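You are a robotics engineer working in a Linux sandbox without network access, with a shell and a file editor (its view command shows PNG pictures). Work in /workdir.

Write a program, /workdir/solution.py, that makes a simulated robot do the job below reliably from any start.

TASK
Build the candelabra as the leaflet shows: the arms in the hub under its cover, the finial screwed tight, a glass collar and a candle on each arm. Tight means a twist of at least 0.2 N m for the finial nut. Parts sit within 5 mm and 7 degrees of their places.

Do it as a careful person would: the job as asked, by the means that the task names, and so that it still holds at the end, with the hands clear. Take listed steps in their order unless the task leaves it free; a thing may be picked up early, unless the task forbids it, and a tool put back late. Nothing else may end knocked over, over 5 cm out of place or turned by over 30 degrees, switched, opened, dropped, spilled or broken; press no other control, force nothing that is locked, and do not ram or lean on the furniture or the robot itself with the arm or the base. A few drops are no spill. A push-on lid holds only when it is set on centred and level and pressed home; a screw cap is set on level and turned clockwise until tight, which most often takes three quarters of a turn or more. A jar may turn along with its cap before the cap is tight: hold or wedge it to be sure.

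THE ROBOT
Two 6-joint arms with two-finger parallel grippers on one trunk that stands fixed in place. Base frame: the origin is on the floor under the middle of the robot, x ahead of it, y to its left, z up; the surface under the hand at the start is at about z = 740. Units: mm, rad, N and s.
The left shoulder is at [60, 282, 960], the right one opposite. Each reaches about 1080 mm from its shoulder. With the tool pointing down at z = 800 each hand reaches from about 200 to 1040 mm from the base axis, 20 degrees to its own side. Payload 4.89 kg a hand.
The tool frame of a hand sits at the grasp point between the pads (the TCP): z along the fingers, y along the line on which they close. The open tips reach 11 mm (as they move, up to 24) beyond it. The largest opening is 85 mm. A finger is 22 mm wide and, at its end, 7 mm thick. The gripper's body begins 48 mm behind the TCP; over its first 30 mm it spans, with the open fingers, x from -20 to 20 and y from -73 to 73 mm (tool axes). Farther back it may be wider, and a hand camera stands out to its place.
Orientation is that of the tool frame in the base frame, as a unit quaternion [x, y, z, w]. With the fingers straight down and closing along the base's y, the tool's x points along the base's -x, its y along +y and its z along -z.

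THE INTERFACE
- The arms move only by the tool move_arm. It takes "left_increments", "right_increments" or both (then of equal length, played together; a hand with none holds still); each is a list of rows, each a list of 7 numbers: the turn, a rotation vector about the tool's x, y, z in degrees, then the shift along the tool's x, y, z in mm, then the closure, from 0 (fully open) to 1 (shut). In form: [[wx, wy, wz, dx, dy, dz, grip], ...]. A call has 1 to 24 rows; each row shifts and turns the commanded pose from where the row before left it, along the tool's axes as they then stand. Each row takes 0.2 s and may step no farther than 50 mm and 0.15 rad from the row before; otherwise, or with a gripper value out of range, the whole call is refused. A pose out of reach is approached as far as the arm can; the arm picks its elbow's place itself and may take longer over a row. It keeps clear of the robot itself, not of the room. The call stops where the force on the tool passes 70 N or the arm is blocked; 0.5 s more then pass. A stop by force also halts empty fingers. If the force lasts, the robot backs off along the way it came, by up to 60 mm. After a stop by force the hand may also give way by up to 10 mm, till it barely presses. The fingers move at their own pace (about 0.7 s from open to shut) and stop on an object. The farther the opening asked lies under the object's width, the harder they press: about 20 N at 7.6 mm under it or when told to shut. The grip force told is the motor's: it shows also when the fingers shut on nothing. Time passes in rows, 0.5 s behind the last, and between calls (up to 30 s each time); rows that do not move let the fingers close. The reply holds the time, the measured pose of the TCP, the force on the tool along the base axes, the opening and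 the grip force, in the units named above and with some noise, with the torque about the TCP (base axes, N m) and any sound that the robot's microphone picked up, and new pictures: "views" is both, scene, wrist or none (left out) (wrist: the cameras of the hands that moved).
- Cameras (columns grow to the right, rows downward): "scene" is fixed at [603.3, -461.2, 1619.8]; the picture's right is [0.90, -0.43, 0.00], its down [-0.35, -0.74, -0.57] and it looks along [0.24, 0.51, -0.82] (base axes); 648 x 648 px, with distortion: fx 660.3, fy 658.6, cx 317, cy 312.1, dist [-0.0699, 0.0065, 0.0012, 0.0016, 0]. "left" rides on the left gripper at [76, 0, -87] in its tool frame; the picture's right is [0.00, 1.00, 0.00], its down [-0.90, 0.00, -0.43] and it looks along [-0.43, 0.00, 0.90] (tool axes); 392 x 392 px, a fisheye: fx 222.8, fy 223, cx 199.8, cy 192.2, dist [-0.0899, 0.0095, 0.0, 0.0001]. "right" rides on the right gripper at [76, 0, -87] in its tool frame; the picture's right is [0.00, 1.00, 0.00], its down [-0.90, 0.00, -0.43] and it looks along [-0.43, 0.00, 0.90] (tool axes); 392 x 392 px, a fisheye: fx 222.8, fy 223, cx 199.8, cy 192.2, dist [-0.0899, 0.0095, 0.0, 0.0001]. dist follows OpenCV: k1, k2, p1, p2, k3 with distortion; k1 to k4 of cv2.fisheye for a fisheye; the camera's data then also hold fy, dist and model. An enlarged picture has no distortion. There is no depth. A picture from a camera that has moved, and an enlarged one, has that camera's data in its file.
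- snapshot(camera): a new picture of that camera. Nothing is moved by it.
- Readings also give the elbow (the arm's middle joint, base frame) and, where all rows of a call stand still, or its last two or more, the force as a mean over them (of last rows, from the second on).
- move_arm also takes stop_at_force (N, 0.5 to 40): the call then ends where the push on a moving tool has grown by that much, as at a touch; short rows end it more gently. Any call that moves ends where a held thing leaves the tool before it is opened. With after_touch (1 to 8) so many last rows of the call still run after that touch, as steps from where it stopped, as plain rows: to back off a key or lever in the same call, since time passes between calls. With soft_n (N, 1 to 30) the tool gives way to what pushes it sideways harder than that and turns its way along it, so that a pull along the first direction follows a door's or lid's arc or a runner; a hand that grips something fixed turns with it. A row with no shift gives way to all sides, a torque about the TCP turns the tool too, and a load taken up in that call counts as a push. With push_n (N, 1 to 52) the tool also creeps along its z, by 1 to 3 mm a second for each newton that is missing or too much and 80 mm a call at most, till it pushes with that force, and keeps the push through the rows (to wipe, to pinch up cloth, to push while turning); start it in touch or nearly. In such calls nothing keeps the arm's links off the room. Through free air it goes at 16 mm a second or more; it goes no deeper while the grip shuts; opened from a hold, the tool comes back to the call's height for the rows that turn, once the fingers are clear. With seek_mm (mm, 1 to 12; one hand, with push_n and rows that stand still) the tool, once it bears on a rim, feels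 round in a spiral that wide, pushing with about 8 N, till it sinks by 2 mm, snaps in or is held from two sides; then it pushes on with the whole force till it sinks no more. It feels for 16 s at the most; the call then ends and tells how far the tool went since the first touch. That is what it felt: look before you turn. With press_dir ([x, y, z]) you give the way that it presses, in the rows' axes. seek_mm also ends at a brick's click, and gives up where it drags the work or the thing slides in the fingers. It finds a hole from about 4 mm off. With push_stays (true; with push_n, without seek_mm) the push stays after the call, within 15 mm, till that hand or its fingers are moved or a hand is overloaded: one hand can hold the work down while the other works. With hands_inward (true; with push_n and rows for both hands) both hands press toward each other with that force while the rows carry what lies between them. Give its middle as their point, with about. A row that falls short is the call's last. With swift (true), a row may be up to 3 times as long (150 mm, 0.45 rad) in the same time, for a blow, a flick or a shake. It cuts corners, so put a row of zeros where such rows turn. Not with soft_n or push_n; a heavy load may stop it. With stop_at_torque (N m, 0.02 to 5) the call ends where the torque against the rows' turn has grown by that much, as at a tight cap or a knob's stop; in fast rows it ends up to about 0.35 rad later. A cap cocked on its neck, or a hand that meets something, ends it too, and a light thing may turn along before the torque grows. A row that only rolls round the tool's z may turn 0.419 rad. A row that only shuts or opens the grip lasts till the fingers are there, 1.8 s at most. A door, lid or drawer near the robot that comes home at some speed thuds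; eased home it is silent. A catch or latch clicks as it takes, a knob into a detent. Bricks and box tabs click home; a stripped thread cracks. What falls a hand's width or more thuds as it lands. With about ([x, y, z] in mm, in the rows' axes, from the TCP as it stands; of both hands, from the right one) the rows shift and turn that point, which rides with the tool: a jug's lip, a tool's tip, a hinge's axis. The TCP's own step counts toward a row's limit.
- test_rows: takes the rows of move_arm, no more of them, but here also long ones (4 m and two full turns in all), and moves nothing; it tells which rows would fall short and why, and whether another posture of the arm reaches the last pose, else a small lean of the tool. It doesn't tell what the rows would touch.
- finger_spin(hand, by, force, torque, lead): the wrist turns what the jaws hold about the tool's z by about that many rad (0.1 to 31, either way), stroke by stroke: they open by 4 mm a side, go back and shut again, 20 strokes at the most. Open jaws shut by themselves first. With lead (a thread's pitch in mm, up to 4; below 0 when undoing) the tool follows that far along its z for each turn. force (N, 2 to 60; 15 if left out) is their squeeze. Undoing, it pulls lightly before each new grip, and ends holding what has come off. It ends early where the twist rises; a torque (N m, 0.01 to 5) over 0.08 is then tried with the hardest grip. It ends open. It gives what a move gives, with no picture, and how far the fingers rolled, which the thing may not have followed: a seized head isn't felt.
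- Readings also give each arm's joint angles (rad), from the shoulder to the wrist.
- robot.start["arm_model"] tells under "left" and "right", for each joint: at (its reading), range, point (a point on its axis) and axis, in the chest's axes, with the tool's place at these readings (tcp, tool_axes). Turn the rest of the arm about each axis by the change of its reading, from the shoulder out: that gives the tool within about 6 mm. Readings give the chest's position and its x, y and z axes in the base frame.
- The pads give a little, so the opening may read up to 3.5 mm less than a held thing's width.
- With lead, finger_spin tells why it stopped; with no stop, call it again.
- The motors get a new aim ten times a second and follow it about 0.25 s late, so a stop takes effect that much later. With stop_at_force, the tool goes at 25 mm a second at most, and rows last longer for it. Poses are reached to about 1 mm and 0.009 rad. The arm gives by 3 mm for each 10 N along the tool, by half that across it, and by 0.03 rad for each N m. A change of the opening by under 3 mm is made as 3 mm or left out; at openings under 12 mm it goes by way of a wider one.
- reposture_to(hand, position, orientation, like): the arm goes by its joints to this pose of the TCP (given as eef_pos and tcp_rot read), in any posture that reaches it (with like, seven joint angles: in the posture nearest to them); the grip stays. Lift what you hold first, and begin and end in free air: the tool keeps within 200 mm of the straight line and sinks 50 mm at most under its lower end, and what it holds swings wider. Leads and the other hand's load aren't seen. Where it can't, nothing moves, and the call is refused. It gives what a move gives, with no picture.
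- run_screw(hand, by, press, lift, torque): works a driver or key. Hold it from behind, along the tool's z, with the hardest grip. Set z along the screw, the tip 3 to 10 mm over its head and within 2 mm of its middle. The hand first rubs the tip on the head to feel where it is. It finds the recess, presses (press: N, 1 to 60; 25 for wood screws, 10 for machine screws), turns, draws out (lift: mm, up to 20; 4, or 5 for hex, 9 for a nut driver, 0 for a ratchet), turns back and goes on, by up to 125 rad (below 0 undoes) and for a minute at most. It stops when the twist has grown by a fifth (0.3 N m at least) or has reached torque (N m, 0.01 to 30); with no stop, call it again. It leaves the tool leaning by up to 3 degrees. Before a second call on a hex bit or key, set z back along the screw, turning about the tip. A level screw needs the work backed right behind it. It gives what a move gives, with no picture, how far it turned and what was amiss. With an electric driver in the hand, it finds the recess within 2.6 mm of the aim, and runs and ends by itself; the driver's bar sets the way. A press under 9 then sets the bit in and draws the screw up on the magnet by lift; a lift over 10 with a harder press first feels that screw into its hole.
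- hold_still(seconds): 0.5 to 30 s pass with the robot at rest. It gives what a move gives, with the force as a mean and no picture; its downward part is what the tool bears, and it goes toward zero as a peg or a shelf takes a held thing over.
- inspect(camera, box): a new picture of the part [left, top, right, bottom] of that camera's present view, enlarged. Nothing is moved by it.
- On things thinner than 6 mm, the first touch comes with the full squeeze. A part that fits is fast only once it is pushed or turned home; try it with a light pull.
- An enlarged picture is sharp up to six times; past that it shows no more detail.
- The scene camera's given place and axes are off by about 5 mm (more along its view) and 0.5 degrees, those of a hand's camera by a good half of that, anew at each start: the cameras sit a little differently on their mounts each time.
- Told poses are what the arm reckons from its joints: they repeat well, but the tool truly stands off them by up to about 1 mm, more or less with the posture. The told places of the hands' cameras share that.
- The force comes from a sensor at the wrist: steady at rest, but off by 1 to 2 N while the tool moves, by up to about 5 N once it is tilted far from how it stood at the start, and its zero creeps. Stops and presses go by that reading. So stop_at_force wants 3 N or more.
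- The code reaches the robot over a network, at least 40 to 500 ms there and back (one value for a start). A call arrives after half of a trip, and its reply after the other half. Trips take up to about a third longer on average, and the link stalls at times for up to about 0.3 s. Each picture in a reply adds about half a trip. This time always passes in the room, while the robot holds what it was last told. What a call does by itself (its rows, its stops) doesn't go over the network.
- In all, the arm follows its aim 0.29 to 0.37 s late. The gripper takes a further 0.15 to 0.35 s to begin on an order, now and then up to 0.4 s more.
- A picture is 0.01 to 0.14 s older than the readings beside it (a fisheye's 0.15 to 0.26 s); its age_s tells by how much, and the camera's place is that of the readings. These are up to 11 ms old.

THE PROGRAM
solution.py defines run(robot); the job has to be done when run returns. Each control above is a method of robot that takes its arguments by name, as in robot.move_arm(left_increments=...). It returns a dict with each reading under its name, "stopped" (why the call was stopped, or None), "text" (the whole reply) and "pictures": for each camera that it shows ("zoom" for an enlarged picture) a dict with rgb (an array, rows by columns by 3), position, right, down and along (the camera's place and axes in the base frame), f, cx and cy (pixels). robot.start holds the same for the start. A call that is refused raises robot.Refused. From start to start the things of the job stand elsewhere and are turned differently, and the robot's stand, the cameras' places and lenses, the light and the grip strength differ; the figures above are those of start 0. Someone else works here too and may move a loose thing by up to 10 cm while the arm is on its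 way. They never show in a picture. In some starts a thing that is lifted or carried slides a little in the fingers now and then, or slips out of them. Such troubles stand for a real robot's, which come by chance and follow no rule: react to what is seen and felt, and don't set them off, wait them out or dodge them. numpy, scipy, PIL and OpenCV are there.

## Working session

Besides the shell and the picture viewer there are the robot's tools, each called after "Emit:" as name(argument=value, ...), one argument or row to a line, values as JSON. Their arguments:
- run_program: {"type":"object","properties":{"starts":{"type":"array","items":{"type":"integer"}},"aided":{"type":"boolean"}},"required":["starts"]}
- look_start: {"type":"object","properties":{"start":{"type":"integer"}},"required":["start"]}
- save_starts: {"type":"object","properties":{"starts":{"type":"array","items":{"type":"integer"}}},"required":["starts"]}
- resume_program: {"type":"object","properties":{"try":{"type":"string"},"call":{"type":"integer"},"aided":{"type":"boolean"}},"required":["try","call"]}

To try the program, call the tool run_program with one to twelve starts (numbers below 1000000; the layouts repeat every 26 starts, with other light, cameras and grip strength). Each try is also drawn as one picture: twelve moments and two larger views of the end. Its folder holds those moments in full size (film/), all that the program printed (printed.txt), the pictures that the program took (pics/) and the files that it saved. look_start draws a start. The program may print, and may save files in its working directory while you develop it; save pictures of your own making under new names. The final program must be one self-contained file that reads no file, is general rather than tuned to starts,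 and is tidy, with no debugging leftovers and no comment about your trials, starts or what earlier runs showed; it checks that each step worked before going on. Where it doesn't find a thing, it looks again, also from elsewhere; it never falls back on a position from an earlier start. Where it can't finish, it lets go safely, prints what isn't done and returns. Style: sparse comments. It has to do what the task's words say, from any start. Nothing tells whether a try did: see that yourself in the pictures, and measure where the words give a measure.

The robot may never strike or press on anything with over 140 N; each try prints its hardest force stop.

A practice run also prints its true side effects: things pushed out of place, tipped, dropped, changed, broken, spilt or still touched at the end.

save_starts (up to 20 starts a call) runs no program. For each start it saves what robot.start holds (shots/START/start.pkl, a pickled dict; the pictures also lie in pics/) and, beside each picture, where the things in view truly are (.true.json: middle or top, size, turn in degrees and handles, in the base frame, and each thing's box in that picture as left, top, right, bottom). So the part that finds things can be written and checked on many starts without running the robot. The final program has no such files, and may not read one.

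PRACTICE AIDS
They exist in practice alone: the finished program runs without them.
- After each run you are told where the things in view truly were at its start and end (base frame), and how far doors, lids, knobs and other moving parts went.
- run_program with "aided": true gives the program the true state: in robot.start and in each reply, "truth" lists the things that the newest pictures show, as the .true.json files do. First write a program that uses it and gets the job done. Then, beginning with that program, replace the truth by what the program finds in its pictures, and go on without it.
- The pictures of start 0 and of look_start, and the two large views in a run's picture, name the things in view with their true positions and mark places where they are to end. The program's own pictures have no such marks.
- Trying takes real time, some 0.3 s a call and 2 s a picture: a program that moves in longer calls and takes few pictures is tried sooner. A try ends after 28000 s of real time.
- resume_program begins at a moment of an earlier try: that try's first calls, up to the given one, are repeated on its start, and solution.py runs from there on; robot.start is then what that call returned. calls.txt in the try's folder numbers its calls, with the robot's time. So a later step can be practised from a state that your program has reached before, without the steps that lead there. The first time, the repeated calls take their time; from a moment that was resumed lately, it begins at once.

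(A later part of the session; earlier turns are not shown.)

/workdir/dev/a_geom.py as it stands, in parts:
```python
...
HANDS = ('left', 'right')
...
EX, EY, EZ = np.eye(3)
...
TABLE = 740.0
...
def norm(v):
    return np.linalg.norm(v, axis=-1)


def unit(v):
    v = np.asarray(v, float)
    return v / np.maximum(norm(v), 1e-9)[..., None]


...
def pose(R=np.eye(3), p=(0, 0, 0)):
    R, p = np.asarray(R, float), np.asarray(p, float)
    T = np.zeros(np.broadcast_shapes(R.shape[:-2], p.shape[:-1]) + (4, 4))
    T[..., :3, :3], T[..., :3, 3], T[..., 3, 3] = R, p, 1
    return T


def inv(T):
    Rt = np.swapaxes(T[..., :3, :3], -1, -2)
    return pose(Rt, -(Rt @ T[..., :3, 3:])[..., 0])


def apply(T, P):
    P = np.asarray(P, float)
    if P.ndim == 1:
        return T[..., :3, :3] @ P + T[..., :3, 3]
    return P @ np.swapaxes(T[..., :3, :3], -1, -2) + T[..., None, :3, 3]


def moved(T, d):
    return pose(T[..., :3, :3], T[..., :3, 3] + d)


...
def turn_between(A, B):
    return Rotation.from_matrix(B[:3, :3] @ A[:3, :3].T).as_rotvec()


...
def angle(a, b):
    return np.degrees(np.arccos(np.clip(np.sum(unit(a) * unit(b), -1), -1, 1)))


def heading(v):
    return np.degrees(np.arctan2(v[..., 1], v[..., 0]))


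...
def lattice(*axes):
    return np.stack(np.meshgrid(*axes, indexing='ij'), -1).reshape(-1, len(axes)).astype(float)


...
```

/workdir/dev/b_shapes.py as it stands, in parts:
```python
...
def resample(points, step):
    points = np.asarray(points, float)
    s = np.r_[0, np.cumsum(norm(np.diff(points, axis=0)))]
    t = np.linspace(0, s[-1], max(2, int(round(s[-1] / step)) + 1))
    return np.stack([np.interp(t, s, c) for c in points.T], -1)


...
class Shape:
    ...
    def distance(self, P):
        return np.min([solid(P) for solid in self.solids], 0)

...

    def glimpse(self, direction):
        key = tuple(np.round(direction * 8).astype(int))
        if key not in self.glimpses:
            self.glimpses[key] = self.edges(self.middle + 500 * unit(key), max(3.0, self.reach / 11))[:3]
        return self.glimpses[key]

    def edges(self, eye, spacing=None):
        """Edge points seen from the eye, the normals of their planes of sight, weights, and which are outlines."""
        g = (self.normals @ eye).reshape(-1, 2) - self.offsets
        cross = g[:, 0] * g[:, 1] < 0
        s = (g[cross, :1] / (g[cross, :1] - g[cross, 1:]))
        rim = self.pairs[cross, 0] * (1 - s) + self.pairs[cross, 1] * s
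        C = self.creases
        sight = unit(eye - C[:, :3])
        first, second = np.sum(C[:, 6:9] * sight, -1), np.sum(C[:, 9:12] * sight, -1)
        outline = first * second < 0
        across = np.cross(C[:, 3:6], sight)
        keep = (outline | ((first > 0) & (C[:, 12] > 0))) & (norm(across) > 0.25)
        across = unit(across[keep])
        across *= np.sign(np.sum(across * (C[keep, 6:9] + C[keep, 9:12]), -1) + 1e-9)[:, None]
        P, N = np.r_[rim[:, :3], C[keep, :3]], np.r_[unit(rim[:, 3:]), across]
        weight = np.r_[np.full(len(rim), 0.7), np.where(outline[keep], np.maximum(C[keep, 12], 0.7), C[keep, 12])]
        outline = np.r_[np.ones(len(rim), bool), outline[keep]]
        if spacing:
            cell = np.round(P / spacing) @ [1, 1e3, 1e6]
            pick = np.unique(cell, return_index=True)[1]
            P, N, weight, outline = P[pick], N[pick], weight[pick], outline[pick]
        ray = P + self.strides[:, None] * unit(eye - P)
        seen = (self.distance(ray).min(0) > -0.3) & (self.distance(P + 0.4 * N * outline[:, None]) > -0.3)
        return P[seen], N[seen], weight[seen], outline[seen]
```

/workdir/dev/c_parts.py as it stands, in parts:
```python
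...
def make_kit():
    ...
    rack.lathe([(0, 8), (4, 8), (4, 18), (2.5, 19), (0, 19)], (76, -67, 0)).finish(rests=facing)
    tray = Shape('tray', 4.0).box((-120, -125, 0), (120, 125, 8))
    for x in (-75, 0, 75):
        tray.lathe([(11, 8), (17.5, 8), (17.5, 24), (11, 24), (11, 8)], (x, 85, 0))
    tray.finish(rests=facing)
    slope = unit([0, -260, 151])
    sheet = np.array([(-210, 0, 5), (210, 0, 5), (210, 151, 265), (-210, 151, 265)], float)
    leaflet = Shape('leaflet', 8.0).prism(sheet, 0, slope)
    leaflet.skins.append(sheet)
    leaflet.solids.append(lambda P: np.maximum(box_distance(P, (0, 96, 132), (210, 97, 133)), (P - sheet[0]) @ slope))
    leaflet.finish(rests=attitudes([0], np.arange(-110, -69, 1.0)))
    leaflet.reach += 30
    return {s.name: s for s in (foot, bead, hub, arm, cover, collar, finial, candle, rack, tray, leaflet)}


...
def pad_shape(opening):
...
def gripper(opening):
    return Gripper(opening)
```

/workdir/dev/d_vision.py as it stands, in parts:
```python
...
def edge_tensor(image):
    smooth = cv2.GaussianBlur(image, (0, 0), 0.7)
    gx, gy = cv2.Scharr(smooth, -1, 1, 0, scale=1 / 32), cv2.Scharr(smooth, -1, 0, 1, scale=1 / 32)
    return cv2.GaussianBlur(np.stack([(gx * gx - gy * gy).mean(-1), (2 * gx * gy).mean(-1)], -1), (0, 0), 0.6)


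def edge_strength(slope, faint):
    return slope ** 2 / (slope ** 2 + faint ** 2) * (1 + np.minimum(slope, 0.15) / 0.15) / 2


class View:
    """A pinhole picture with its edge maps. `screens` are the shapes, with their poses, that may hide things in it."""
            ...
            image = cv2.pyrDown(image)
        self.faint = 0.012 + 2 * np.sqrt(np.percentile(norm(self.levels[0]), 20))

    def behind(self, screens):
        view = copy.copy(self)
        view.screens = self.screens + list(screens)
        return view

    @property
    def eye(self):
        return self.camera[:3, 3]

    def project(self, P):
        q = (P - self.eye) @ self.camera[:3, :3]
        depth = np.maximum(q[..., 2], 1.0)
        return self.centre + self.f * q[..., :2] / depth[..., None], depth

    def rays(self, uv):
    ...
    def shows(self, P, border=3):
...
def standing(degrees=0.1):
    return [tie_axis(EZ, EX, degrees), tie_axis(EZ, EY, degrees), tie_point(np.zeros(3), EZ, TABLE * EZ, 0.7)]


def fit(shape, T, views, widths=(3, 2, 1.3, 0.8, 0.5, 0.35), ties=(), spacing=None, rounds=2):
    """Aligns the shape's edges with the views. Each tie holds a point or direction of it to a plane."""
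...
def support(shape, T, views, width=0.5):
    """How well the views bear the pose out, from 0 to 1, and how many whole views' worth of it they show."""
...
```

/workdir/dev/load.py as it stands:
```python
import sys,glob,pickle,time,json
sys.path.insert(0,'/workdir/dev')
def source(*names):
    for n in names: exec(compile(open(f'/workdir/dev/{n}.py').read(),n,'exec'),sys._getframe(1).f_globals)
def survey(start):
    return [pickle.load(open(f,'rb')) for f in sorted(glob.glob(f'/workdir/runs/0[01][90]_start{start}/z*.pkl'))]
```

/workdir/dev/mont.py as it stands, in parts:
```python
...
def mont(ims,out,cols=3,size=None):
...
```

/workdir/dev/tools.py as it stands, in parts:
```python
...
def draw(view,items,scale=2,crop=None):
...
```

```bash
cd /workdir; cat > dev/e_search.py <<'E'


# ---------------------------------------------------------------- finding things

CELL, LAYER, BINS, PLANE, PROBES = 3.0, 5.0, 8, 760.0, 48
ROOM = np.array([(480.0, -800.0), (1200.0, 950.0)])


class Relief:
    """A view's edges as they fall on a level plane, one map for each direction of edge."""

    def __init__(self, view):
        self.eye = view.eye
        rays = view.rays(lattice([0, view.size[0]], [0, view.size[1]]))
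        corners = view.eye[:2] + rays[:, :2] * (PLANE - view.eye[2]) / np.minimum(rays[:, 2:], -0.02)
        self.low = np.clip(corners.min(0), ROOM[0], ROOM[1] - 30)
        self.count = np.maximum((np.minimum(corners.max(0), ROOM[1]) - self.low) / CELL, 10).astype(int)
        P = lattice(*[a + np.arange(2 * n) * CELL / 2 for a, n in zip(self.low, self.count)], [PLANE])
        P = P.reshape(*2 * self.count, 3)
        uv, depth = view.project(P)
        blur = 0.2 * CELL * view.f / np.median(depth)
        image = cv2.remap(cv2.GaussianBlur(view.image, (0, 0), blur), uv.astype(np.float32), None, cv2.INTER_LINEAR,
                          borderMode=cv2.BORDER_REPLICATE)
        tensor = edge_tensor(image)
        energy = norm(tensor) + 1e-12
        seen = view.shows(P[::2, ::2].reshape(-1, 3)).reshape(self.count).astype(np.uint8)
        seen = cv2.erode(seen, np.ones((3, 3), np.uint8)).astype(np.float32)
        strength = edge_strength(np.sqrt(energy), view.faint + 0.01)
        self.maps = np.zeros((BINS + 1, *self.count + 2), np.int16)
        for k, a in enumerate(np.arange(BINS) * 2 * np.pi / BINS):
            edge = strength * np.maximum(tensor @ np.float32([-np.cos(a), np.sin(a)]) / energy, 0) ** 2
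            edge = cv2.GaussianBlur(cv2.dilate(edge, np.ones((3, 3), np.uint8)), (0, 0), 1.0)[::2, ::2] * seen
            self.maps[k, 1:-1, 1:-1] = 60 * (edge - 0.8 * cv2.GaussianBlur(edge, (0, 0), 4) * seen)
        self.maps[BINS, 1:-1, 1:-1] = 60 * cv2.GaussianBlur(seen, (0, 0), 4)

    def layer(self, xs, ys, z, which):
        scale = (self.eye[2] - PLANE) / max(self.eye[2] - z, 20)
        i, j = [np.clip(np.round((e + (v - e) * scale - low) / CELL).astype(int) + 1, 0, n + 1)
                for v, e, low, n in zip((xs, ys), self.eye, self.low, self.count)]
        return self.maps[which].take(i, -2).take(j, -1)


def sweep_tile(shape, reliefs, low, count, ground):
    heights = ground - ((shape.skin - shape.middle) @ shape.rests[:, 2].T).min(0)
    margin = int(shape.reach / CELL) + 2
    xs, ys = [a + np.arange(-margin, n + margin + 1) * CELL for a, n in zip(low, count)]
    total = np.zeros((len(heights), count[0] * len(ys)), np.int16)
    cover = np.zeros(count)
    for relief in reliefs:
        seen = relief.layer(xs[margin:-margin - 1], ys[margin:-margin - 1], PLANE, BINS) / 60
        if seen.mean() < 0.1:
            continue
        cover += seen
        sight = unit(relief.eye - [*(low + count * CELL / 2), PLANE])
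        P, N = np.einsum('tij,tkpj->ktpi', shape.rests, [shape.glimpse(d) for d in sight @ shape.rests])
        tiers, tier = np.unique(np.round((P[..., 2] + heights[:, None]) / LAYER), return_inverse=True)
        volume = np.array([relief.layer(xs, ys, z, slice(BINS)) for z in tiers * LAYER])
        i, j = np.moveaxis(np.round(P[..., :2] / CELL).astype(int) + margin, -1, 0)
        turn = np.round(heading(N) * BINS / 180).astype(int) % BINS
        first = np.ravel_multi_index((tier.reshape(i.shape), turn, i, j), volume.shape)
        windows = np.lib.stride_tricks.sliding_window_view(volume.ravel(), total.shape[1])
        for row, index in zip(total, first):
            row += windows[index].sum(0, dtype=np.int16)
    total = total.reshape(len(heights), count[0], -1)[..., :count[1]]
    score, best = total.max(0) / (60 * PROBES * (cover + 0.7)), total.argmax(0)
    found = []
    for i, j in np.argwhere((score == ndimage.maximum_filter(score, 5)) & (score > 0.03)):
        R = shape.rests[best[i, j]]
        found.append((score[i, j], pose(R, [xs[i + margin], ys[j + margin], heights[best[i, j]]] - R @ shape.middle)))
    return found


def sweep(shape, views, low, high, ground=TABLE + 5):
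    """Rough poses of the shape at rest with its middle between the corners, the likeliest first."""
    reliefs = [view.relief for view in views]
    low, span = np.asarray(low, float), np.subtract(high, low)
    tiles = np.ceil(span / 150)
    count = np.ceil(span / tiles / CELL).astype(int)
    found = [hit for tile in lattice(*map(np.arange, tiles))
             for hit in sweep_tile(shape, reliefs, low + tile * count * CELL, count, ground)]
    return sorted(found, key=lambda hit: -hit[0])
E
python3 - <<'E'
import re
p='/workdir/dev/b_shapes.py'; s=open(p).read()
old=s[s.index("    def glimpse"):s.index("    def edges")]
new='''    def glimpse(self, direction):
        key = tuple(np.round(direction * 6).astype(int))
        if key not in self.glimpses:
            P, N, weight, _ = self.edges(self.middle + 500 * unit(key), 2.0)
            pick = np.searchsorted(np.cumsum(weight), (np.arange(PROBES) + 0.5) / PROBES * weight.sum())
            self.glimpses[key] = np.array([P[pick] - self.middle, N[pick]])
        return self.glimpses[key]

'''
open(p,'w').write(s.replace(old,new))
p='/workdir/dev/d_vision.py'; s=open(p).read()
s=s.replace('''    @property
    def eye(self):''','''    @functools.cached_property
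    def relief(self):
        return Relief(self)

    @property
    def eye(self):''')
open(p,'w').write(s)
E
cat >> dev/load.py <<'E'
NAMES={'candelabra foot':'foot','glass bead':'bead','arm hub':'hub','candelabra arm':'arm','hub cover':'cover','glass collar':'collar','finial nut':'finial','short candle':'candle'}
def truths(pics):
    import numpy as np
    T={}
    for p in pics:
        for t in p['truth'] or []:
            n=NAMES.get(t['name']) or (('rack' if t['size'][2]>26 else 'tray') if t['name']=='parts board' else t['name'])
            T[n,tuple(t['centre'])]=(n,np.array(t['centre']),t['yaw'],t['tilt'])
    return [T[k] for k in sorted(T)]
E
cat > dev/off.py <<'E'
def calibrate(pics,h):
    F=[p for p in pics if p['tag']=='finger' and p['hand']==h]
    V=[View(p,MOUNT) for p in F]
    pads=pad_shape(F[0]['open'][h])
    T=fit(pads,pose(),V,(3,2,1.3,.8,.5,.35,.25,.25),rounds=3)
    return inv(T)@MOUNT,support(pads,T,V,.3)
def survey_views(start):
    pics=survey(start); M={h:calibrate(pics,h) for h in HANDS}
    V=[View(p,p['tools'][p['hand']]@M[p['hand']][0],[(gripper(85),p['tools'][p['hand']])]) for p in pics if p['tag']=='survey']
    return pics,M,V
E
cat > /tmp/a.py <<'E'
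import sys; sys.path.insert(0,'/workdir/dev')
from load import *
source('a_geom','b_shapes','c_parts','d_vision','e_search','tools','off')
KIT=make_kit()
for s in map(int,sys.argv[1:]):
    t=time.time()
    pics,M,V=survey_views(s); tr=truths(pics)
    for h in HANDS: D=inv(MOUNT)@M[h][0]; print(h,D[:3,3],np.degrees(turn_between(pose(),D)),M[h][1])
    [v.relief for v in V]; print('prep',time.time()-t)
    for n,sh in KIT.items():
        t=time.time()
        lo,hi={'leaflet':((1050,-100),(1140,350))}.get(n,((590,-520),(1030,740)))
        F=sweep(sh,V,lo,hi)
        mids=np.array([apply(T,sh.middle) for _,T in F])
        out=[]
        for m,c,yaw,tilt in tr:
            if m==n:
                d=norm(mids[:,:2]-c[:2]); k=np.argmax(d<12)
                out.append(f'#{k} {F[k][0]:.2f} d{d[k]:.0f} t{tilt}/{angle(F[k][1][:3,2],EZ):.0f}')
        print(n,f'{time.time()-t:.1f}s',out,np.array([f[0] for f in F[:8]]),mids[0] if n=='leaflet' else '')
E
python3 /tmp/a.py 2 5
```

```text
left [-1.78  0.7  -3.29] [-0.11 -0.08 -0.19] (np.float64(0.6409856938102405), np.float64(1.0))
right [-0.72 -0.63 -6.98] [-0.38  0.01 -0.04] (np.float64(0.6383691271681601), np.float64(1.0))
prep 1.583306074142456
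foot 0.3s ['#0 0.30 d1 t0/0'] [0.3  0.14 0.1  0.1  0.1  0.1  0.1  0.1 ] 
bead 0.9s ['#4 0.36 d1 t135/75'] [0.4  0.39 0.39 0.39 0.36 0.36 0.34 0.33] 
hub 0.8s ['#1 0.41 d1 t0/14'] [0.42 0.41 0.34 0.32 0.3  0.3  0.29 0.29] 
arm 6.0s ['#2 0.25 d0 t85/86', '#0 0.35 d1 t85/86', '#1 0.31 d5 t6/0'] [0.35 0.31 0.25 0.25 0.25 0.25 0.24 0.24] 
cover 0.6s ['#0 0.51 d2 t0/0'] [0.51 0.42 0.42 0.42 0.38 0.34 0.32 0.26] 
collar 0.7s ['#1 0.47 d0 t0/0', '#2 0.45 d0 t0/14', '#0 0.47 d1 t0/0'] [0.47 0.47 0.45 0.43 0.38 0.31 0.3  0.28] 
finial 0.8s ['#25 0.25 d9 t90/90'] [0.38 0.36 0.35 0.33 0.32 0.31 0.31 0.3 ] 
candle 1.2s ['#35 0.21 d1 t0/0', '#15 0.23 d1 t0/0', '#93 0.19 d3 t0/0'] [0.35 0.29 0.28 0.28 0.28 0.28 0.28 0.28] 
rack 1.6s ['#0 0.31 d3 t0/0'] [0.31 0.18 0.16 0.14 0.14 0.14 0.13 0.13] 
tray 0.8s ['#1 0.26 d4 t0/0'] [0.27 0.26 0.14 0.14 0.14 0.14 0.13 0.13] 
leaflet 0.2s [] [0.16 0.13 0.13 0.12 0.11 0.11 0.1  0.1 ] [1068.  143.  875.]
left [-0.18  0.02  3.15] [-0.12  0.03  0.02] (np.float64(0.7126278974020249), np.float64(1.0))
right [ 0.7  -0.42 -0.43] [-0.55  0.22 -0.2 ] (np.float64(0.6718337153806903), np.float64(1.0))
prep 1.5718181133270264
foot 0.3s ['#0 0.32 d0 t0/0'] [0.32 0.26 0.13 0.12 0.12 0.11 0.11 0.11] 
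bead 0.8s ['#0 0.40 d1 t0/180'] [0.4  0.39 0.39 0.38 0.35 0.33 0.32 0.31] 
hub 0.6s ['#2 0.35 d3 t0/0'] [0.37 0.36 0.35 0.33 0.32 0.31 0.31 0.3 ] 
arm 3.8s ['#0 0.28 d1 t85/86', '#1 0.24 d3 t90/86', '#19 0.20 d3 t85/86'] [0.28 0.24 0.23 0.23 0.22 0.22 0.21 0.21] 
cover 0.4s ['#0 0.41 d1 t10/0'] [0.41 0.41 0.4  0.39 0.36 0.35 0.33 0.32] 
collar 0.4s ['#2 0.42 d3 t0/14', '#1 0.44 d2 t0/14', '#0 0.45 d1 t0/14'] [0.45 0.44 0.42 0.36 0.35 0.34 0.33 0.33] 
finial 0.6s ['#19 0.26 d1 t90/90'] [0.39 0.35 0.35 0.35 0.34 0.33 0.32 0.3 ] 
candle 1.0s ['#49 0.20 d1 t0/0', '#27 0.22 d1 t0/0', '#48 0.21 d2 t0/0'] [0.31 0.29 0.28 0.28 0.27 0.27 0.27 0.27] 
rack 0.5s ['#0 0.33 d4 t0/0'] [0.33 0.22 0.19 0.17 0.16 0.15 0.15 0.15] 
tray 0.4s ['#0 0.27 d1 t0/0'] [0.27 0.21 0.19 0.16 0.15 0.15 0.14 0.14] 
leaflet 0.1s ['#0 0.18 d19 t0/0'] [0.18 0.13 0.12 0.12 0.11 0.1  0.1  0.09] [1071.  -70.  875.]
```

```bash
cd /workdir; cat > /tmp/a.py <<'E'
import sys; sys.path.insert(0,'/workdir/dev')
from load import *
source('a_geom','b_shapes','c_parts','d_vision','e_search','tools','off')
KIT=make_kit()
def sunk(a,A,b,B):
    if norm(apply(A,a.middle)-apply(B,b.middle))>a.reach+b.reach: return -10
    D=inv(B)@A
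    return -min(b.distance(apply(D,a.skin)).min(),a.distance(apply(inv(D),b.skin)).min())
def colour(shape,T,views):
    out=[]
    for v in views:
        P=apply(T,shape.skin); P=P[v.shows(P)]
        if len(P)>5:
            uv=np.round(v.project(P)[0]).astype(int); out.append(np.log(v.rgb[uv[:,1],uv[:,0]]+10.))
    c=np.concatenate(out); return np.mean((c[:,2]-c[:,1]>0.1)&(c[:,0]-c[:,1]>0.3)),np.median(c[:,0]-c[:,2])
ALL={}
for s in map(int,sys.argv[1:]):
    pics,M,V=survey_views(s); tr=truths(pics); t=time.time()
    print('== start',s)
    known=[]
    for n,cnt,K in (('rack',1,2),('tray',1,3),('leaflet',1,3),('foot',1,3),('collar',3,8),('cover',1,4),('bead',1,4),('hub',1,5),('arm',3,25),('candle',3,25),('finial',1,15)):
        sh=KIT[n]
        lo,hi={'leaflet':((1050,-100),(1140,350))}.get(n,((590,-520),(1030,740)))
        pool=[]
        for sc,T in sweep(sh,V,lo,hi):
            if any(sunk(sh,T,*k)>(6 if k[0].name not in('rack','tray') else 11) for k in known): continue
            W=[v for v in V if v.shows(apply(T,sh.skin[::7])).mean()>(.3 if sh.reach<100 else .1)]
            if not W: continue
            T=fit(sh,T,W,(4,2.5,1.5,1,.7),standing() if sh.reach>95 else (),spacing=2.5)
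            su,shown=support(sh,T,W,.7)
            pool.append((su,shown,sc,T,colour(sh,T,W)))
            if len(pool)>=K: break
        pool.sort(key=lambda p:-p[0])
        out=[];got=0
        for su,shown,sc,T,col in pool:
            mid=apply(T,sh.middle)
            ok=[(norm(mid-c),tilt) for m,c,yaw,tilt in tr if m==n and norm(mid-c)<8]
            if any(sunk(sh,T,*k)>4 for k in known if k[0].name==n): continue
            if ok: known.append((sh,T)); got+=1
            if ok or len(out)<cnt+2: out.append(f'{"*" if ok else ""}{su:.2f}/{sc:.2f}/{shown:.1f}/m{col[0]:.1f}'+(f'[d{ok[0][0]:.1f} t{ok[0][1]}/{angle(T[:3,2],EZ):.0f}]' if ok else ''))
        print(n,'MISS' if got<cnt else '',' '.join(out))
    print(time.time()-t)
    pickle.dump([(k.name,T) for k,T in known],open(f'/tmp/known{s}.pkl','wb'))
E
export OMP_NUM_THREADS=1 OPENBLAS_NUM_THREADS=1; python3 /tmp/a.py 2 5 > /tmp/o1 & python3 /tmp/a.py 3 10 > /tmp/o2; wait; cat /tmp/o1 /tmp/o2
```

```text
== start 2
rack  *0.43/0.31/5.0/m0.0[d1.3 t0/0] 0.29/0.18/5.8/m0.1
tray  *0.40/0.26/6.2/m0.1[d1.1 t0/0] 0.31/0.27/5.4/m0.0 0.19/0.14/5.1/m0.0
== start 3
rack  *0.44/0.28/4.3/m0.0[d2.3 t0/0] 0.26/0.19/5.9/m0.1
tray  *0.37/0.25/6.2/m0.1[d1.3 t0/0] 0.33/0.20/4.7/m0.0 0.22/0.17/3.3/m0.0Traceback (most recent call last):
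  File "/tmp/a.py", line 31, in <module>
    pool.append((su,shown,sc,T,colour(sh,T,W)))
                               ~~~~~~^^^^^^^^
  File "/tmp/a.py", line 15, in colour
    c=np.concatenate(out); return np.mean((c[:,2]-c[:,1]>0.1)&(c[:,0]-c[:,1]>0.3)),np.median(c[:,0]-c[:,2])
ValueError: need at least one array to concatenate
Traceback (most recent call last):
  File "/tmp/a.py", line 31, in <module>
    pool.append((su,shown,sc,T,colour(sh,T,W)))
                               ~~~~~~^^^^^^^^
  File "/tmp/a.py", line 15, in colour
    c=np.concatenate(out); return np.mean((c[:,2]-c[:,1]>0.1)&(c[:,0]-c[:,1]>0.3)),np.median(c[:,0]-c[:,2])
ValueError: need at least one array to concatenate
```

```bash
cd /workdir; python3 - <<'E'
p='/workdir/dev/c_parts.py'; s=open(p).read()
s=s.replace("leaflet.skins.append(sheet)","leaflet.skins.append(np.linspace(resample(sheet[[0, 3]], 15), resample(sheet[[1, 2]], 15), 29).reshape(-1, 3))")
open(p,'w').write(s)
E
sed -i 's/norm(mid-c)<8\]/norm(mid-c)<(8 if n!="leaflet" else 30)]/' /tmp/a.py
export OMP_NUM_THREADS=1 OPENBLAS_NUM_THREADS=1; python3 /tmp/a.py 2 5 > /tmp/o1 & python3 /tmp/a.py 3 10 > /tmp/o2; wait; cat /tmp/o1 /tmp/o2
```

```text
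== start 2
rack  *0.43/0.31/5.0/m0.0[d1.3 t0/0] 0.29/0.18/5.8/m0.1
tray  *0.40/0.26/6.2/m0.1[d1.1 t0/0] 0.31/0.27/5.4/m0.0 0.19/0.14/5.1/m0.0
leaflet MISS 0.73/0.16/1.6/m0.0 0.55/0.13/1.8/m0.0 0.54/0.13/1.5/m0.0
foot  *0.50/0.30/6.2/m0.0[d0.3 t0/0] 0.05/0.14/2.0/m0.2 0.05/0.10/2.6/m0.0
collar  0.57/0.31/2.0/m0.0 0.57/0.43/2.2/m0.0 *0.56/0.47/5.7/m0.4[d0.8 t0/1] *0.54/0.45/4.9/m0.4[d1.1 t0/2] *0.53/0.47/5.8/m0.4[d1.3 t0/2]
cover  *0.49/0.51/3.9/m0.5[d1.4 t0/3] 0.47/0.42/4.9/m0.5 0.46/0.42/5.8/m0.4
bead  *0.39/0.36/2.0/m0.6[d3.8 t135/88] 0.30/0.34/2.6/m0.0 0.30/0.33/2.6/m0.0
hub  *0.50/0.41/5.4/m0.0[d1.4 t0/1] 0.49/0.28/2.0/m0.0 0.48/0.42/2.0/m0.0
arm  *0.30/0.31/5.0/m0.0[d2.3 t6/6] *0.30/0.25/3.7/m0.0[d1.9 t85/84] *0.27/0.35/4.7/m0.0[d1.1 t85/86] 0.23/0.21/2.8/m0.0 0.21/0.25/5.0/m0.0
candle MISS 0.39/0.28/5.6/m0.0 0.36/0.25/6.7/m0.0 0.35/0.21/5.0/m0.0 0.35/0.21/4.5/m0.0 0.34/0.29/3.4/m0.0 *0.33/0.23/6.0/m0.0[d1.9 t0/0]
finial MISS 0.22/0.36/4.8/m0.0 0.22/0.29/5.0/m0.2 0.21/0.26/7.5/m0.0
23.47598433494568
== start 5
rack  *0.41/0.33/5.8/m0.0[d1.9 t0/0] 0.28/0.22/4.7/m0.1
tray  *0.42/0.27/4.8/m0.1[d2.4 t0/0] 0.32/0.21/6.1/m0.0 0.14/0.19/2.1/m0.0
leaflet  *0.65/0.18/1.6/m0.0[d17.8 t0/0] 0.39/0.13/1.9/m0.0 0.38/0.12/1.9/m0.0
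foot  *0.49/0.26/5.9/m0.0[d2.4 t0/0] *0.49/0.32/5.9/m0.0[d2.4 t0/0] 0.04/0.13/3.2/m0.0
collar  0.57/0.36/2.5/m0.0 *0.56/0.44/5.0/m0.3[d2.1 t0/1] 0.55/0.33/2.5/m0.0 0.54/0.33/2.5/m0.0 *0.53/0.45/5.3/m0.3[d1.4 t0/2] *0.52/0.42/3.7/m0.4[d1.9 t0/8]
cover  0.49/0.41/5.4/m0.3 0.49/0.39/3.8/m0.4 0.47/0.40/5.0/m0.3 *0.42/0.41/2.0/m0.5[d1.8 t10/8]
bead  0.44/0.35/2.0/m0.0 *0.35/0.40/2.9/m0.4[d2.2 t0/175] 0.33/0.33/2.5/m0.0
hub  *0.59/0.35/2.2/m0.0[d1.8 t0/1] 0.47/0.37/2.5/m0.0 0.42/0.36/2.0/m0.0
arm  0.23/0.20/2.8/m0.0 0.23/0.20/3.6/m0.0 *0.22/0.24/5.0/m0.0[d1.7 t90/91] *0.21/0.28/5.4/m0.0[d2.3 t85/83] *0.21/0.20/6.1/m0.0[d3.2 t85/87]
candle MISS 0.48/0.28/3.7/m0.0 0.46/0.23/3.7/m0.0 0.45/0.23/3.6/m0.0 0.41/0.24/4.0/m0.0 0.41/0.24/3.7/m0.0 *0.33/0.22/5.0/m0.0[d2.7 t0/1]
finial  0.26/0.30/3.8/m0.2 0.22/0.26/6.5/m0.0 0.21/0.25/4.4/m0.0 *0.20/0.26/7.0/m0.0[d3.7 t90/90]
18.726160526275635
== start 3
rack  *0.44/0.28/4.3/m0.0[d2.3 t0/0] 0.26/0.19/5.9/m0.1
tray  *0.37/0.25/6.2/m0.1[d1.3 t0/0] 0.33/0.20/4.7/m0.0 0.22/0.17/3.3/m0.0
leaflet  *0.67/0.17/1.2/m0.0[d19.3 t0/0] *0.52/0.12/1.5/m0.0[d19.8 t0/0] 0.42/0.12/1.5/m0.0
foot  *0.42/0.26/6.1/m0.0[d2.0 t0/0] *0.42/0.31/6.1/m0.0[d2.0 t0/0] 0.05/0.11/1.8/m0.0
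collar  *0.58/0.45/4.4/m0.5[d0.2 t0/0] 0.56/0.49/3.2/m0.0 0.56/0.32/3.2/m0.0 *0.52/0.46/6.3/m0.3[d0.9 t0/1] *0.51/0.47/5.2/m0.3[d1.1 t0/2]
cover  0.55/0.45/3.3/m0.0 0.55/0.43/3.2/m0.0 0.49/0.43/6.3/m0.4 *0.46/0.52/4.5/m0.5[d1.4 t0/4]
bead  *0.49/0.36/2.8/m0.4[d0.5 t75/81] 0.29/0.29/2.0/m0.0 0.17/0.32/5.8/m0.0
hub  0.40/0.31/2.0/m0.0 *0.40/0.33/5.7/m0.0[d3.3 t13/14] 0.34/0.30/2.9/m0.0
arm  *0.36/0.33/2.4/m0.0[d2.1 t86/85] *0.31/0.27/4.0/m0.0[d2.0 t4/3] 0.23/0.22/4.0/m0.0 0.23/0.22/3.7/m0.0 0.22/0.21/3.7/m0.0 *0.22/0.29/5.0/m0.0[d2.3 t85/86]
candle  *0.34/0.23/6.5/m0.0[d2.0 t0/1] 0.33/0.20/4.7/m0.0 0.33/0.21/3.0/m0.0 *0.31/0.22/6.4/m0.0[d2.4 t0/1] *0.30/0.22/5.7/m0.0[d1.8 t0/1]
finial MISS 0.24/0.31/6.6/m0.0 0.23/0.36/4.8/m0.2 0.22/0.33/6.6/m0.0
22.68422293663025
== start 10
rack  *0.32/0.33/4.9/m0.0[d2.3 t0/0] 0.25/0.19/5.6/m0.0
tray  *0.34/0.25/5.9/m0.0[d1.8 t0/0] 0.25/0.27/5.3/m0.0 0.14/0.18/5.6/m0.0
leaflet MISS 0.61/0.17/1.9/m0.0 0.60/0.14/1.9/m0.0 0.35/0.12/1.5/m0.0
foot  *0.43/0.35/5.7/m0.0[d2.9 t0/0] 0.06/0.16/3.9/m0.0 0.04/0.11/3.8/m0.0
collar MISS 0.64/0.25/2.0/m0.3 0.56/0.25/2.9/m0.0 *0.49/0.44/5.5/m0.4[d2.1 t0/2] *0.48/0.43/5.6/m0.3[d1.9 t0/2] 0.26/0.38/7.3/m0.4
cover  0.48/0.40/5.7/m0.4 0.43/0.38/5.3/m0.4 *0.35/0.44/3.0/m0.5[d2.2 t13/12]
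bead  *0.46/0.36/2.0/m0.5[d1.4 t0/1] 0.34/0.28/2.9/m0.0 0.23/0.30/6.0/m0.0
hub  0.55/0.24/2.2/m0.0 0.54/0.27/2.3/m0.0 0.46/0.34/2.5/m0.0 *0.33/0.31/6.0/m0.0[d3.4 t12/13]
arm  *0.34/0.35/3.9/m0.0[d2.3 t3/4] *0.29/0.27/3.8/m0.0[d5.7 t3/6] *0.28/0.28/5.0/m0.0[d2.8 t0/1] *0.27/0.25/5.0/m0.0[d2.8 t0/1] 0.26/0.28/3.2/m0.0
candle MISS 0.41/0.29/4.9/m0.0 0.36/0.23/2.7/m0.0 0.35/0.22/3.3/m0.0 *0.32/0.22/6.6/m0.0[d2.2 t0/1] *0.32/0.23/5.8/m0.0[d2.7 t0/1]
finial  0.23/0.34/4.0/m0.0 *0.22/0.25/4.0/m0.0[d3.2 t90/90] 0.21/0.25/6.5/m0.0
19.565596342086792
```

```bash
cd /workdir; cat > /tmp/a.py <<'E'
import sys; sys.path.insert(0,'/workdir/dev')
from load import *
source('a_geom','b_shapes','c_parts','d_vision','e_search','tools','off')
KIT=make_kit()
def sunk(a,A,b,B):
    if norm(apply(A,a.middle)-apply(B,b.middle))>a.reach+b.reach: return -10
    D=inv(B)@A
    return -min(b.distance(apply(D,a.skin)).min(),a.distance(apply(inv(D),b.skin)).min())
def colour(shape,T,views):
    out=[]
    for v in views:
        P=apply(T,shape.skin); P=P[v.shows(P)]
        if len(P)>5:
            uv=np.round(v.project(P)[0]).astype(int); out.append(np.log(v.rgb[uv[:,1],uv[:,0]]+10.))
    c=np.concatenate(out); return np.mean((c[:,2]-c[:,1]>0.1)&(c[:,0]-c[:,1]>0.3)),np.median(c[:,0]-c[:,2])
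IM=[]
for s in map(int,sys.argv[2:]):
    pics,M,V=survey_views(s); tr=truths(pics); t=time.time()
    print('== start',s)
    known=[]
    for n,cnt,K in (('rack',1,2),('tray',1,3),('leaflet',1,3),('foot',1,3),('collar',3,8),('cover',1,4),('bead',1,4),('hub',1,5),('arm',3,25),('candle',3,25),('finial',1,15)):
        sh=KIT[n]
        lo,hi={'leaflet':((1050,-100),(1140,350))}.get(n,((590,-520),(1030,740)))
        pool=[];k=0
        for sc,T in sweep(sh,V,lo,hi):
            if min(max([sunk(sh,moved(T,dz*EZ),*k) for k in known]+[0]) for dz in (0,6))>6: continue
            W=[v for v in V if v.shows(apply(T,sh.skin[::7])).mean()>(.3 if sh.reach<100 else .1)]
            if not W: continue
            k+=1
            if k>K: break
            T=fit(sh,T,W,(4,2.5,1.5,1,.7),standing() if sh.reach>95 else (),spacing=2.5)
            low=apply(T,sh.skin)[:,2].min()
            if n not in('leaflet',) and (max([sunk(sh,T,*k) for k in known]+[740-low])>5 or low>765): continue
            su,shown=support(sh,T,W,.7)
            pool.append((su,shown,sc,T,colour(sh,T,W),W))
        pool.sort(key=lambda p:-p[0])
        out=[];got=0
        for su,shown,sc,T,col,W in pool:
            mid=apply(T,sh.middle)
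            ok=[(norm(mid-c),tilt) for m,c,yaw,tilt in tr if m==n and norm(mid-c)<8] if n!='leaflet' else [(0,0)]*(got==0)
            if any(sunk(sh,T,*k)>4 for k in known if k[0].name==n): continue
            if ok: known.append((sh,T)); got+=1
            if ok or len(out)<cnt+1: 
                out.append(f'{"*" if ok else ""}{su:.2f}/{sc:.2f}/{shown:.1f}/m{col[0]:.1f}'+(f'[d{ok[0][0]:.1f} t{ok[0][1]}/{angle(T[:3,2],EZ):.0f}]' if ok else ''))
                if n in('arm','candle','finial','hub'):
                    v=max(W,key=lambda v:v.shows(apply(T,sh.skin)).mean()*v.f)
                    im=cv2.resize(draw(v,[(sh,T)],4,1.3),(220,220),interpolation=cv2.INTER_AREA); cv2.putText(im,f'{s} {n} {out[-1][:5]}',(2,14),0,.5,(255,255,255),2); IM.append(im)
        print(n,'MISS' if got<cnt else '',' '.join(out))
    print(time.time()-t)
    pickle.dump([(k.name,T) for k,T in known],open(f'/tmp/known{s}.pkl','wb'))
mont(IM,sys.argv[1],8,220)
E
export OMP_NUM_THREADS=1 OPENBLAS_NUM_THREADS=1; python3 /tmp/a.py m1.png 2 5 > /tmp/o1 & python3 /tmp/a.py m2.png 3 10 > /tmp/o2; wait; cat /tmp/o1 /tmp/o2 | grep -v -e ^rack -e ^tray -e ^foot -e ^leaf
```

```text
== start 2
collar  *0.56/0.47/5.7/m0.4[d0.8 t0/1] *0.54/0.45/4.9/m0.4[d1.1 t0/2] *0.53/0.47/5.8/m0.4[d1.3 t0/2] 0.28/0.28/2.0/m0.4
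cover  *0.49/0.51/3.9/m0.5[d1.4 t0/3] 0.47/0.42/4.9/m0.5
bead  *0.39/0.36/2.0/m0.6[d3.8 t135/88] 0.22/0.36/5.3/m0.0
hub  *0.50/0.41/5.4/m0.0[d1.4 t0/1]
arm  *0.30/0.31/5.0/m0.0[d2.3 t6/6] *0.30/0.25/3.7/m0.0[d1.9 t85/84] *0.27/0.35/4.7/m0.0[d1.1 t85/86] 0.21/0.25/5.0/m0.0
candle MISS *0.33/0.23/6.0/m0.0[d1.9 t0/0] *0.33/0.21/6.2/m0.0[d1.9 t0/0] 0.30/0.23/2.8/m0.0 0.25/0.20/2.0/m0.0
finial MISS 0.22/0.29/5.0/m0.2 0.21/0.26/7.5/m0.0
23.540976524353027
== start 5
collar  *0.56/0.44/5.0/m0.3[d2.1 t0/1] 0.55/0.33/2.5/m0.0 0.54/0.33/2.5/m0.0 *0.53/0.45/5.3/m0.3[d1.4 t0/2] *0.52/0.42/3.7/m0.4[d1.9 t0/8]
cover  0.49/0.41/5.4/m0.3 0.47/0.40/5.0/m0.3 *0.42/0.41/2.0/m0.5[d1.8 t10/8]
bead  0.44/0.35/2.0/m0.0 *0.35/0.40/2.9/m0.4[d2.2 t0/175]
hub  *0.59/0.35/2.2/m0.0[d1.8 t0/1]
arm  *0.22/0.24/5.0/m0.0[d1.7 t90/91] *0.21/0.28/5.4/m0.0[d2.3 t85/83] *0.21/0.20/6.1/m0.0[d3.2 t85/87] 0.19/0.20/6.1/m0.0
candle MISS 0.48/0.28/3.7/m0.0 0.46/0.23/3.7/m0.0 0.45/0.23/3.6/m0.0 0.41/0.24/3.7/m0.0 *0.33/0.22/5.0/m0.0[d2.7 t0/1]
finial  0.26/0.30/3.8/m0.2 0.22/0.26/6.5/m0.0 *0.20/0.26/7.0/m0.0[d3.7 t90/90]
19.513473749160767
== start 3
collar  *0.58/0.45/4.4/m0.5[d0.2 t0/0] *0.52/0.46/6.3/m0.3[d0.9 t0/1] *0.51/0.47/5.2/m0.3[d1.1 t0/2] 0.26/0.28/5.7/m0.0
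cover  0.49/0.43/6.3/m0.4 *0.46/0.52/4.5/m0.5[d1.4 t0/4]
bead  *0.49/0.36/2.8/m0.4[d0.5 t75/81] 0.17/0.32/5.8/m0.0
hub  *0.40/0.33/5.7/m0.0[d3.3 t13/14]
arm  *0.36/0.33/2.4/m0.0[d2.1 t86/85] *0.31/0.27/4.0/m0.0[d2.0 t4/3] 0.23/0.22/4.0/m0.0 0.23/0.22/3.7/m0.0 *0.22/0.29/5.0/m0.0[d2.3 t85/86]
candle  *0.34/0.23/6.5/m0.0[d2.0 t0/1] 0.33/0.20/4.7/m0.0 *0.31/0.22/6.4/m0.0[d2.4 t0/1] *0.30/0.22/5.7/m0.0[d1.8 t0/1]
finial MISS 0.24/0.24/2.7/m0.0 0.24/0.31/6.6/m0.0
22.39112901687622
== start 10
collar MISS 0.64/0.25/2.0/m0.3 *0.49/0.44/5.5/m0.4[d2.1 t0/2] *0.48/0.43/5.6/m0.3[d1.9 t0/2] 0.26/0.38/7.3/m0.4
cover  0.48/0.40/5.7/m0.4 *0.35/0.44/3.0/m0.5[d2.2 t13/12]
bead  *0.46/0.36/2.0/m0.5[d1.4 t0/1]
hub  0.46/0.34/2.5/m0.0 *0.33/0.31/6.0/m0.0[d3.4 t12/13]
arm MISS *0.29/0.27/3.8/m0.0[d5.7 t3/6] 0.26/0.28/3.2/m0.0 0.25/0.25/3.4/m0.0 0.24/0.28/3.2/m0.0 *0.23/0.20/4.6/m0.0[d3.4 t58/60]
candle MISS 0.36/0.23/2.7/m0.0 *0.32/0.22/6.6/m0.0[d2.2 t0/1] *0.32/0.23/5.8/m0.0[d2.7 t0/1] 0.27/0.21/2.6/m0.0
finial  *0.22/0.25/4.0/m0.0[d3.2 t90/90] 0.21/0.25/6.5/m0.0
19.680118083953857
```

View /workdir/m1.png

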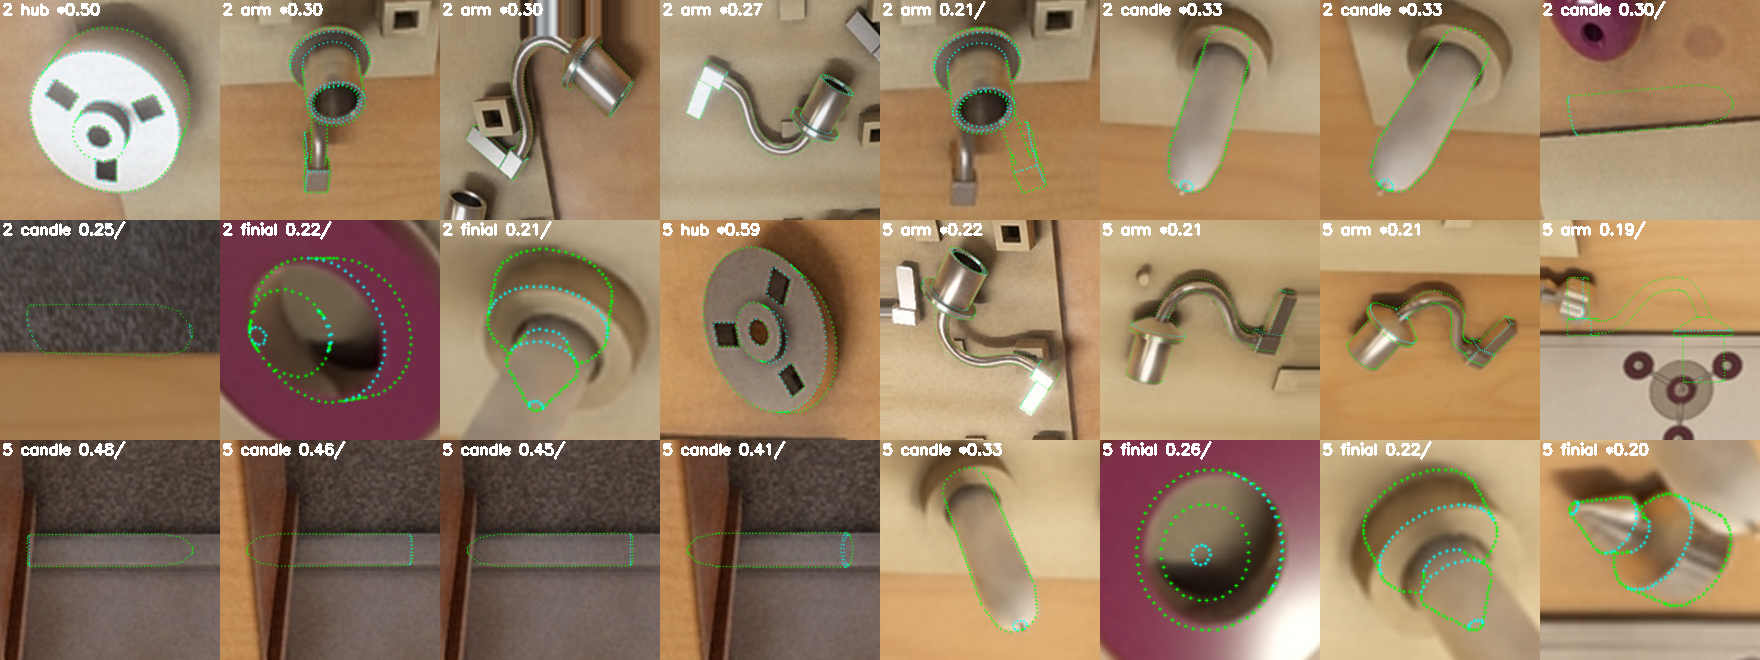

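```bash
cd /workdir; cat > /tmp/b.py <<'E'
import sys; sys.path.insert(0,'/workdir/dev')
from load import *
source('a_geom','b_shapes','c_parts','d_vision','e_search','tools','off')
IM=[]
for s in range(13):
    pics,M,V=survey_views(s)
    xs,ys=np.arange(500,1200,3.),np.arange(-800,950,3.)
    P=lattice(xs,ys,[740]); C=np.full((len(V),len(P),3),np.nan)
    for k,v in enumerate(V):
        ok=v.shows(P); uv=np.round(v.project(P[ok])[0]).astype(int); C[k,ok]=v.rgb[uv[:,1],uv[:,0]]
    import warnings; warnings.simplefilter('ignore')
    im=np.nan_to_num(np.nanmedian(C,0)).reshape(len(xs),len(ys),3).astype(np.uint8)
    IM.append(im[::-1,::-1,::-1])
    c=np.log(im+10.); wood=(c[...,0]-c[...,2]>.55)
    print(s,[np.round((inv(MOUNT)@M[h][0])[:3,3],1) for h in HANDS],[round(M[h][1][0],2) for h in HANDS],np.median(im[wood],0))
mont(IM,'m1.png',3,234)
E
python3 /tmp/b.py
```

```text
0 [array([ 2.2, -0.2,  0.8]), array([-1.9, -1.9, -1.5])] [np.float64(0.71), np.float64(0.68)] [168. 124.  79.]
1 [array([-0.7, -0.2,  2.8]), array([ 2.9, -0.3, -7.1])] [np.float64(0.72), np.float64(0.63)] [185. 141.  90.]
2 [array([-1.8,  0.7, -3.3]), array([-0.7, -0.6, -7. ])] [np.float64(0.64), np.float64(0.64)] [172. 128.  81.]
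3 [array([ 0.2,  3.2, -7.2]), array([ 0.9, -0.4, -6.8])] [np.float64(0.64), np.float64(0.65)] [172. 123.  72.]
4 [array([-1.6,  1.7,  3.5]), array([ 0.4,  1.6, -5.4])] [np.float64(0.68), np.float64(0.64)] [181. 134.  85.]
5 [array([-0.2,  0. ,  3.1]), array([ 0.7, -0.4, -0.4])] [np.float64(0.71), np.float64(0.67)] [195. 142.  84.]
6 [array([ 0.9,  1.7, -1.5]), array([-0.3,  0.5,  1.1])] [np.float64(0.65), np.float64(0.68)] [181. 133.  85.]
7 [array([ 0.6,  0.7, -5.1]), array([-0.6, -2.2, -8.5])] [np.float64(0.62), np.float64(0.62)] [181. 131.  85.]
8 [array([-2.8, -3.4,  0.1]), array([ 0.2,  3.3, -0.4])] [np.float64(0.65), np.float64(0.63)] [176. 130.  81.]
9 [array([ 1.2, -0.4, -5.5]), array([-0.2, -0.7,  1.2])] [np.float64(0.64), np.float64(0.67)] [191. 142.  88.]
10 [array([-3.5,  0.1,  2.9]), array([-1. , -0.8, -2.5])] [np.float64(0.67), np.float64(0.64)] [172. 130.  83.]
11 [array([-0.7, -1.2, -9.1]), array([ 1.2, -0.9, -4.3])] [np.float64(0.63), np.float64(0.64)] [191. 143.  91.]
12 [array([-1.8,  0.8, -0.3]), array([ 0.4, -1.8, -5.8])] [np.float64(0.67), np.float64(0.61)] [212. 158.  99.]
```

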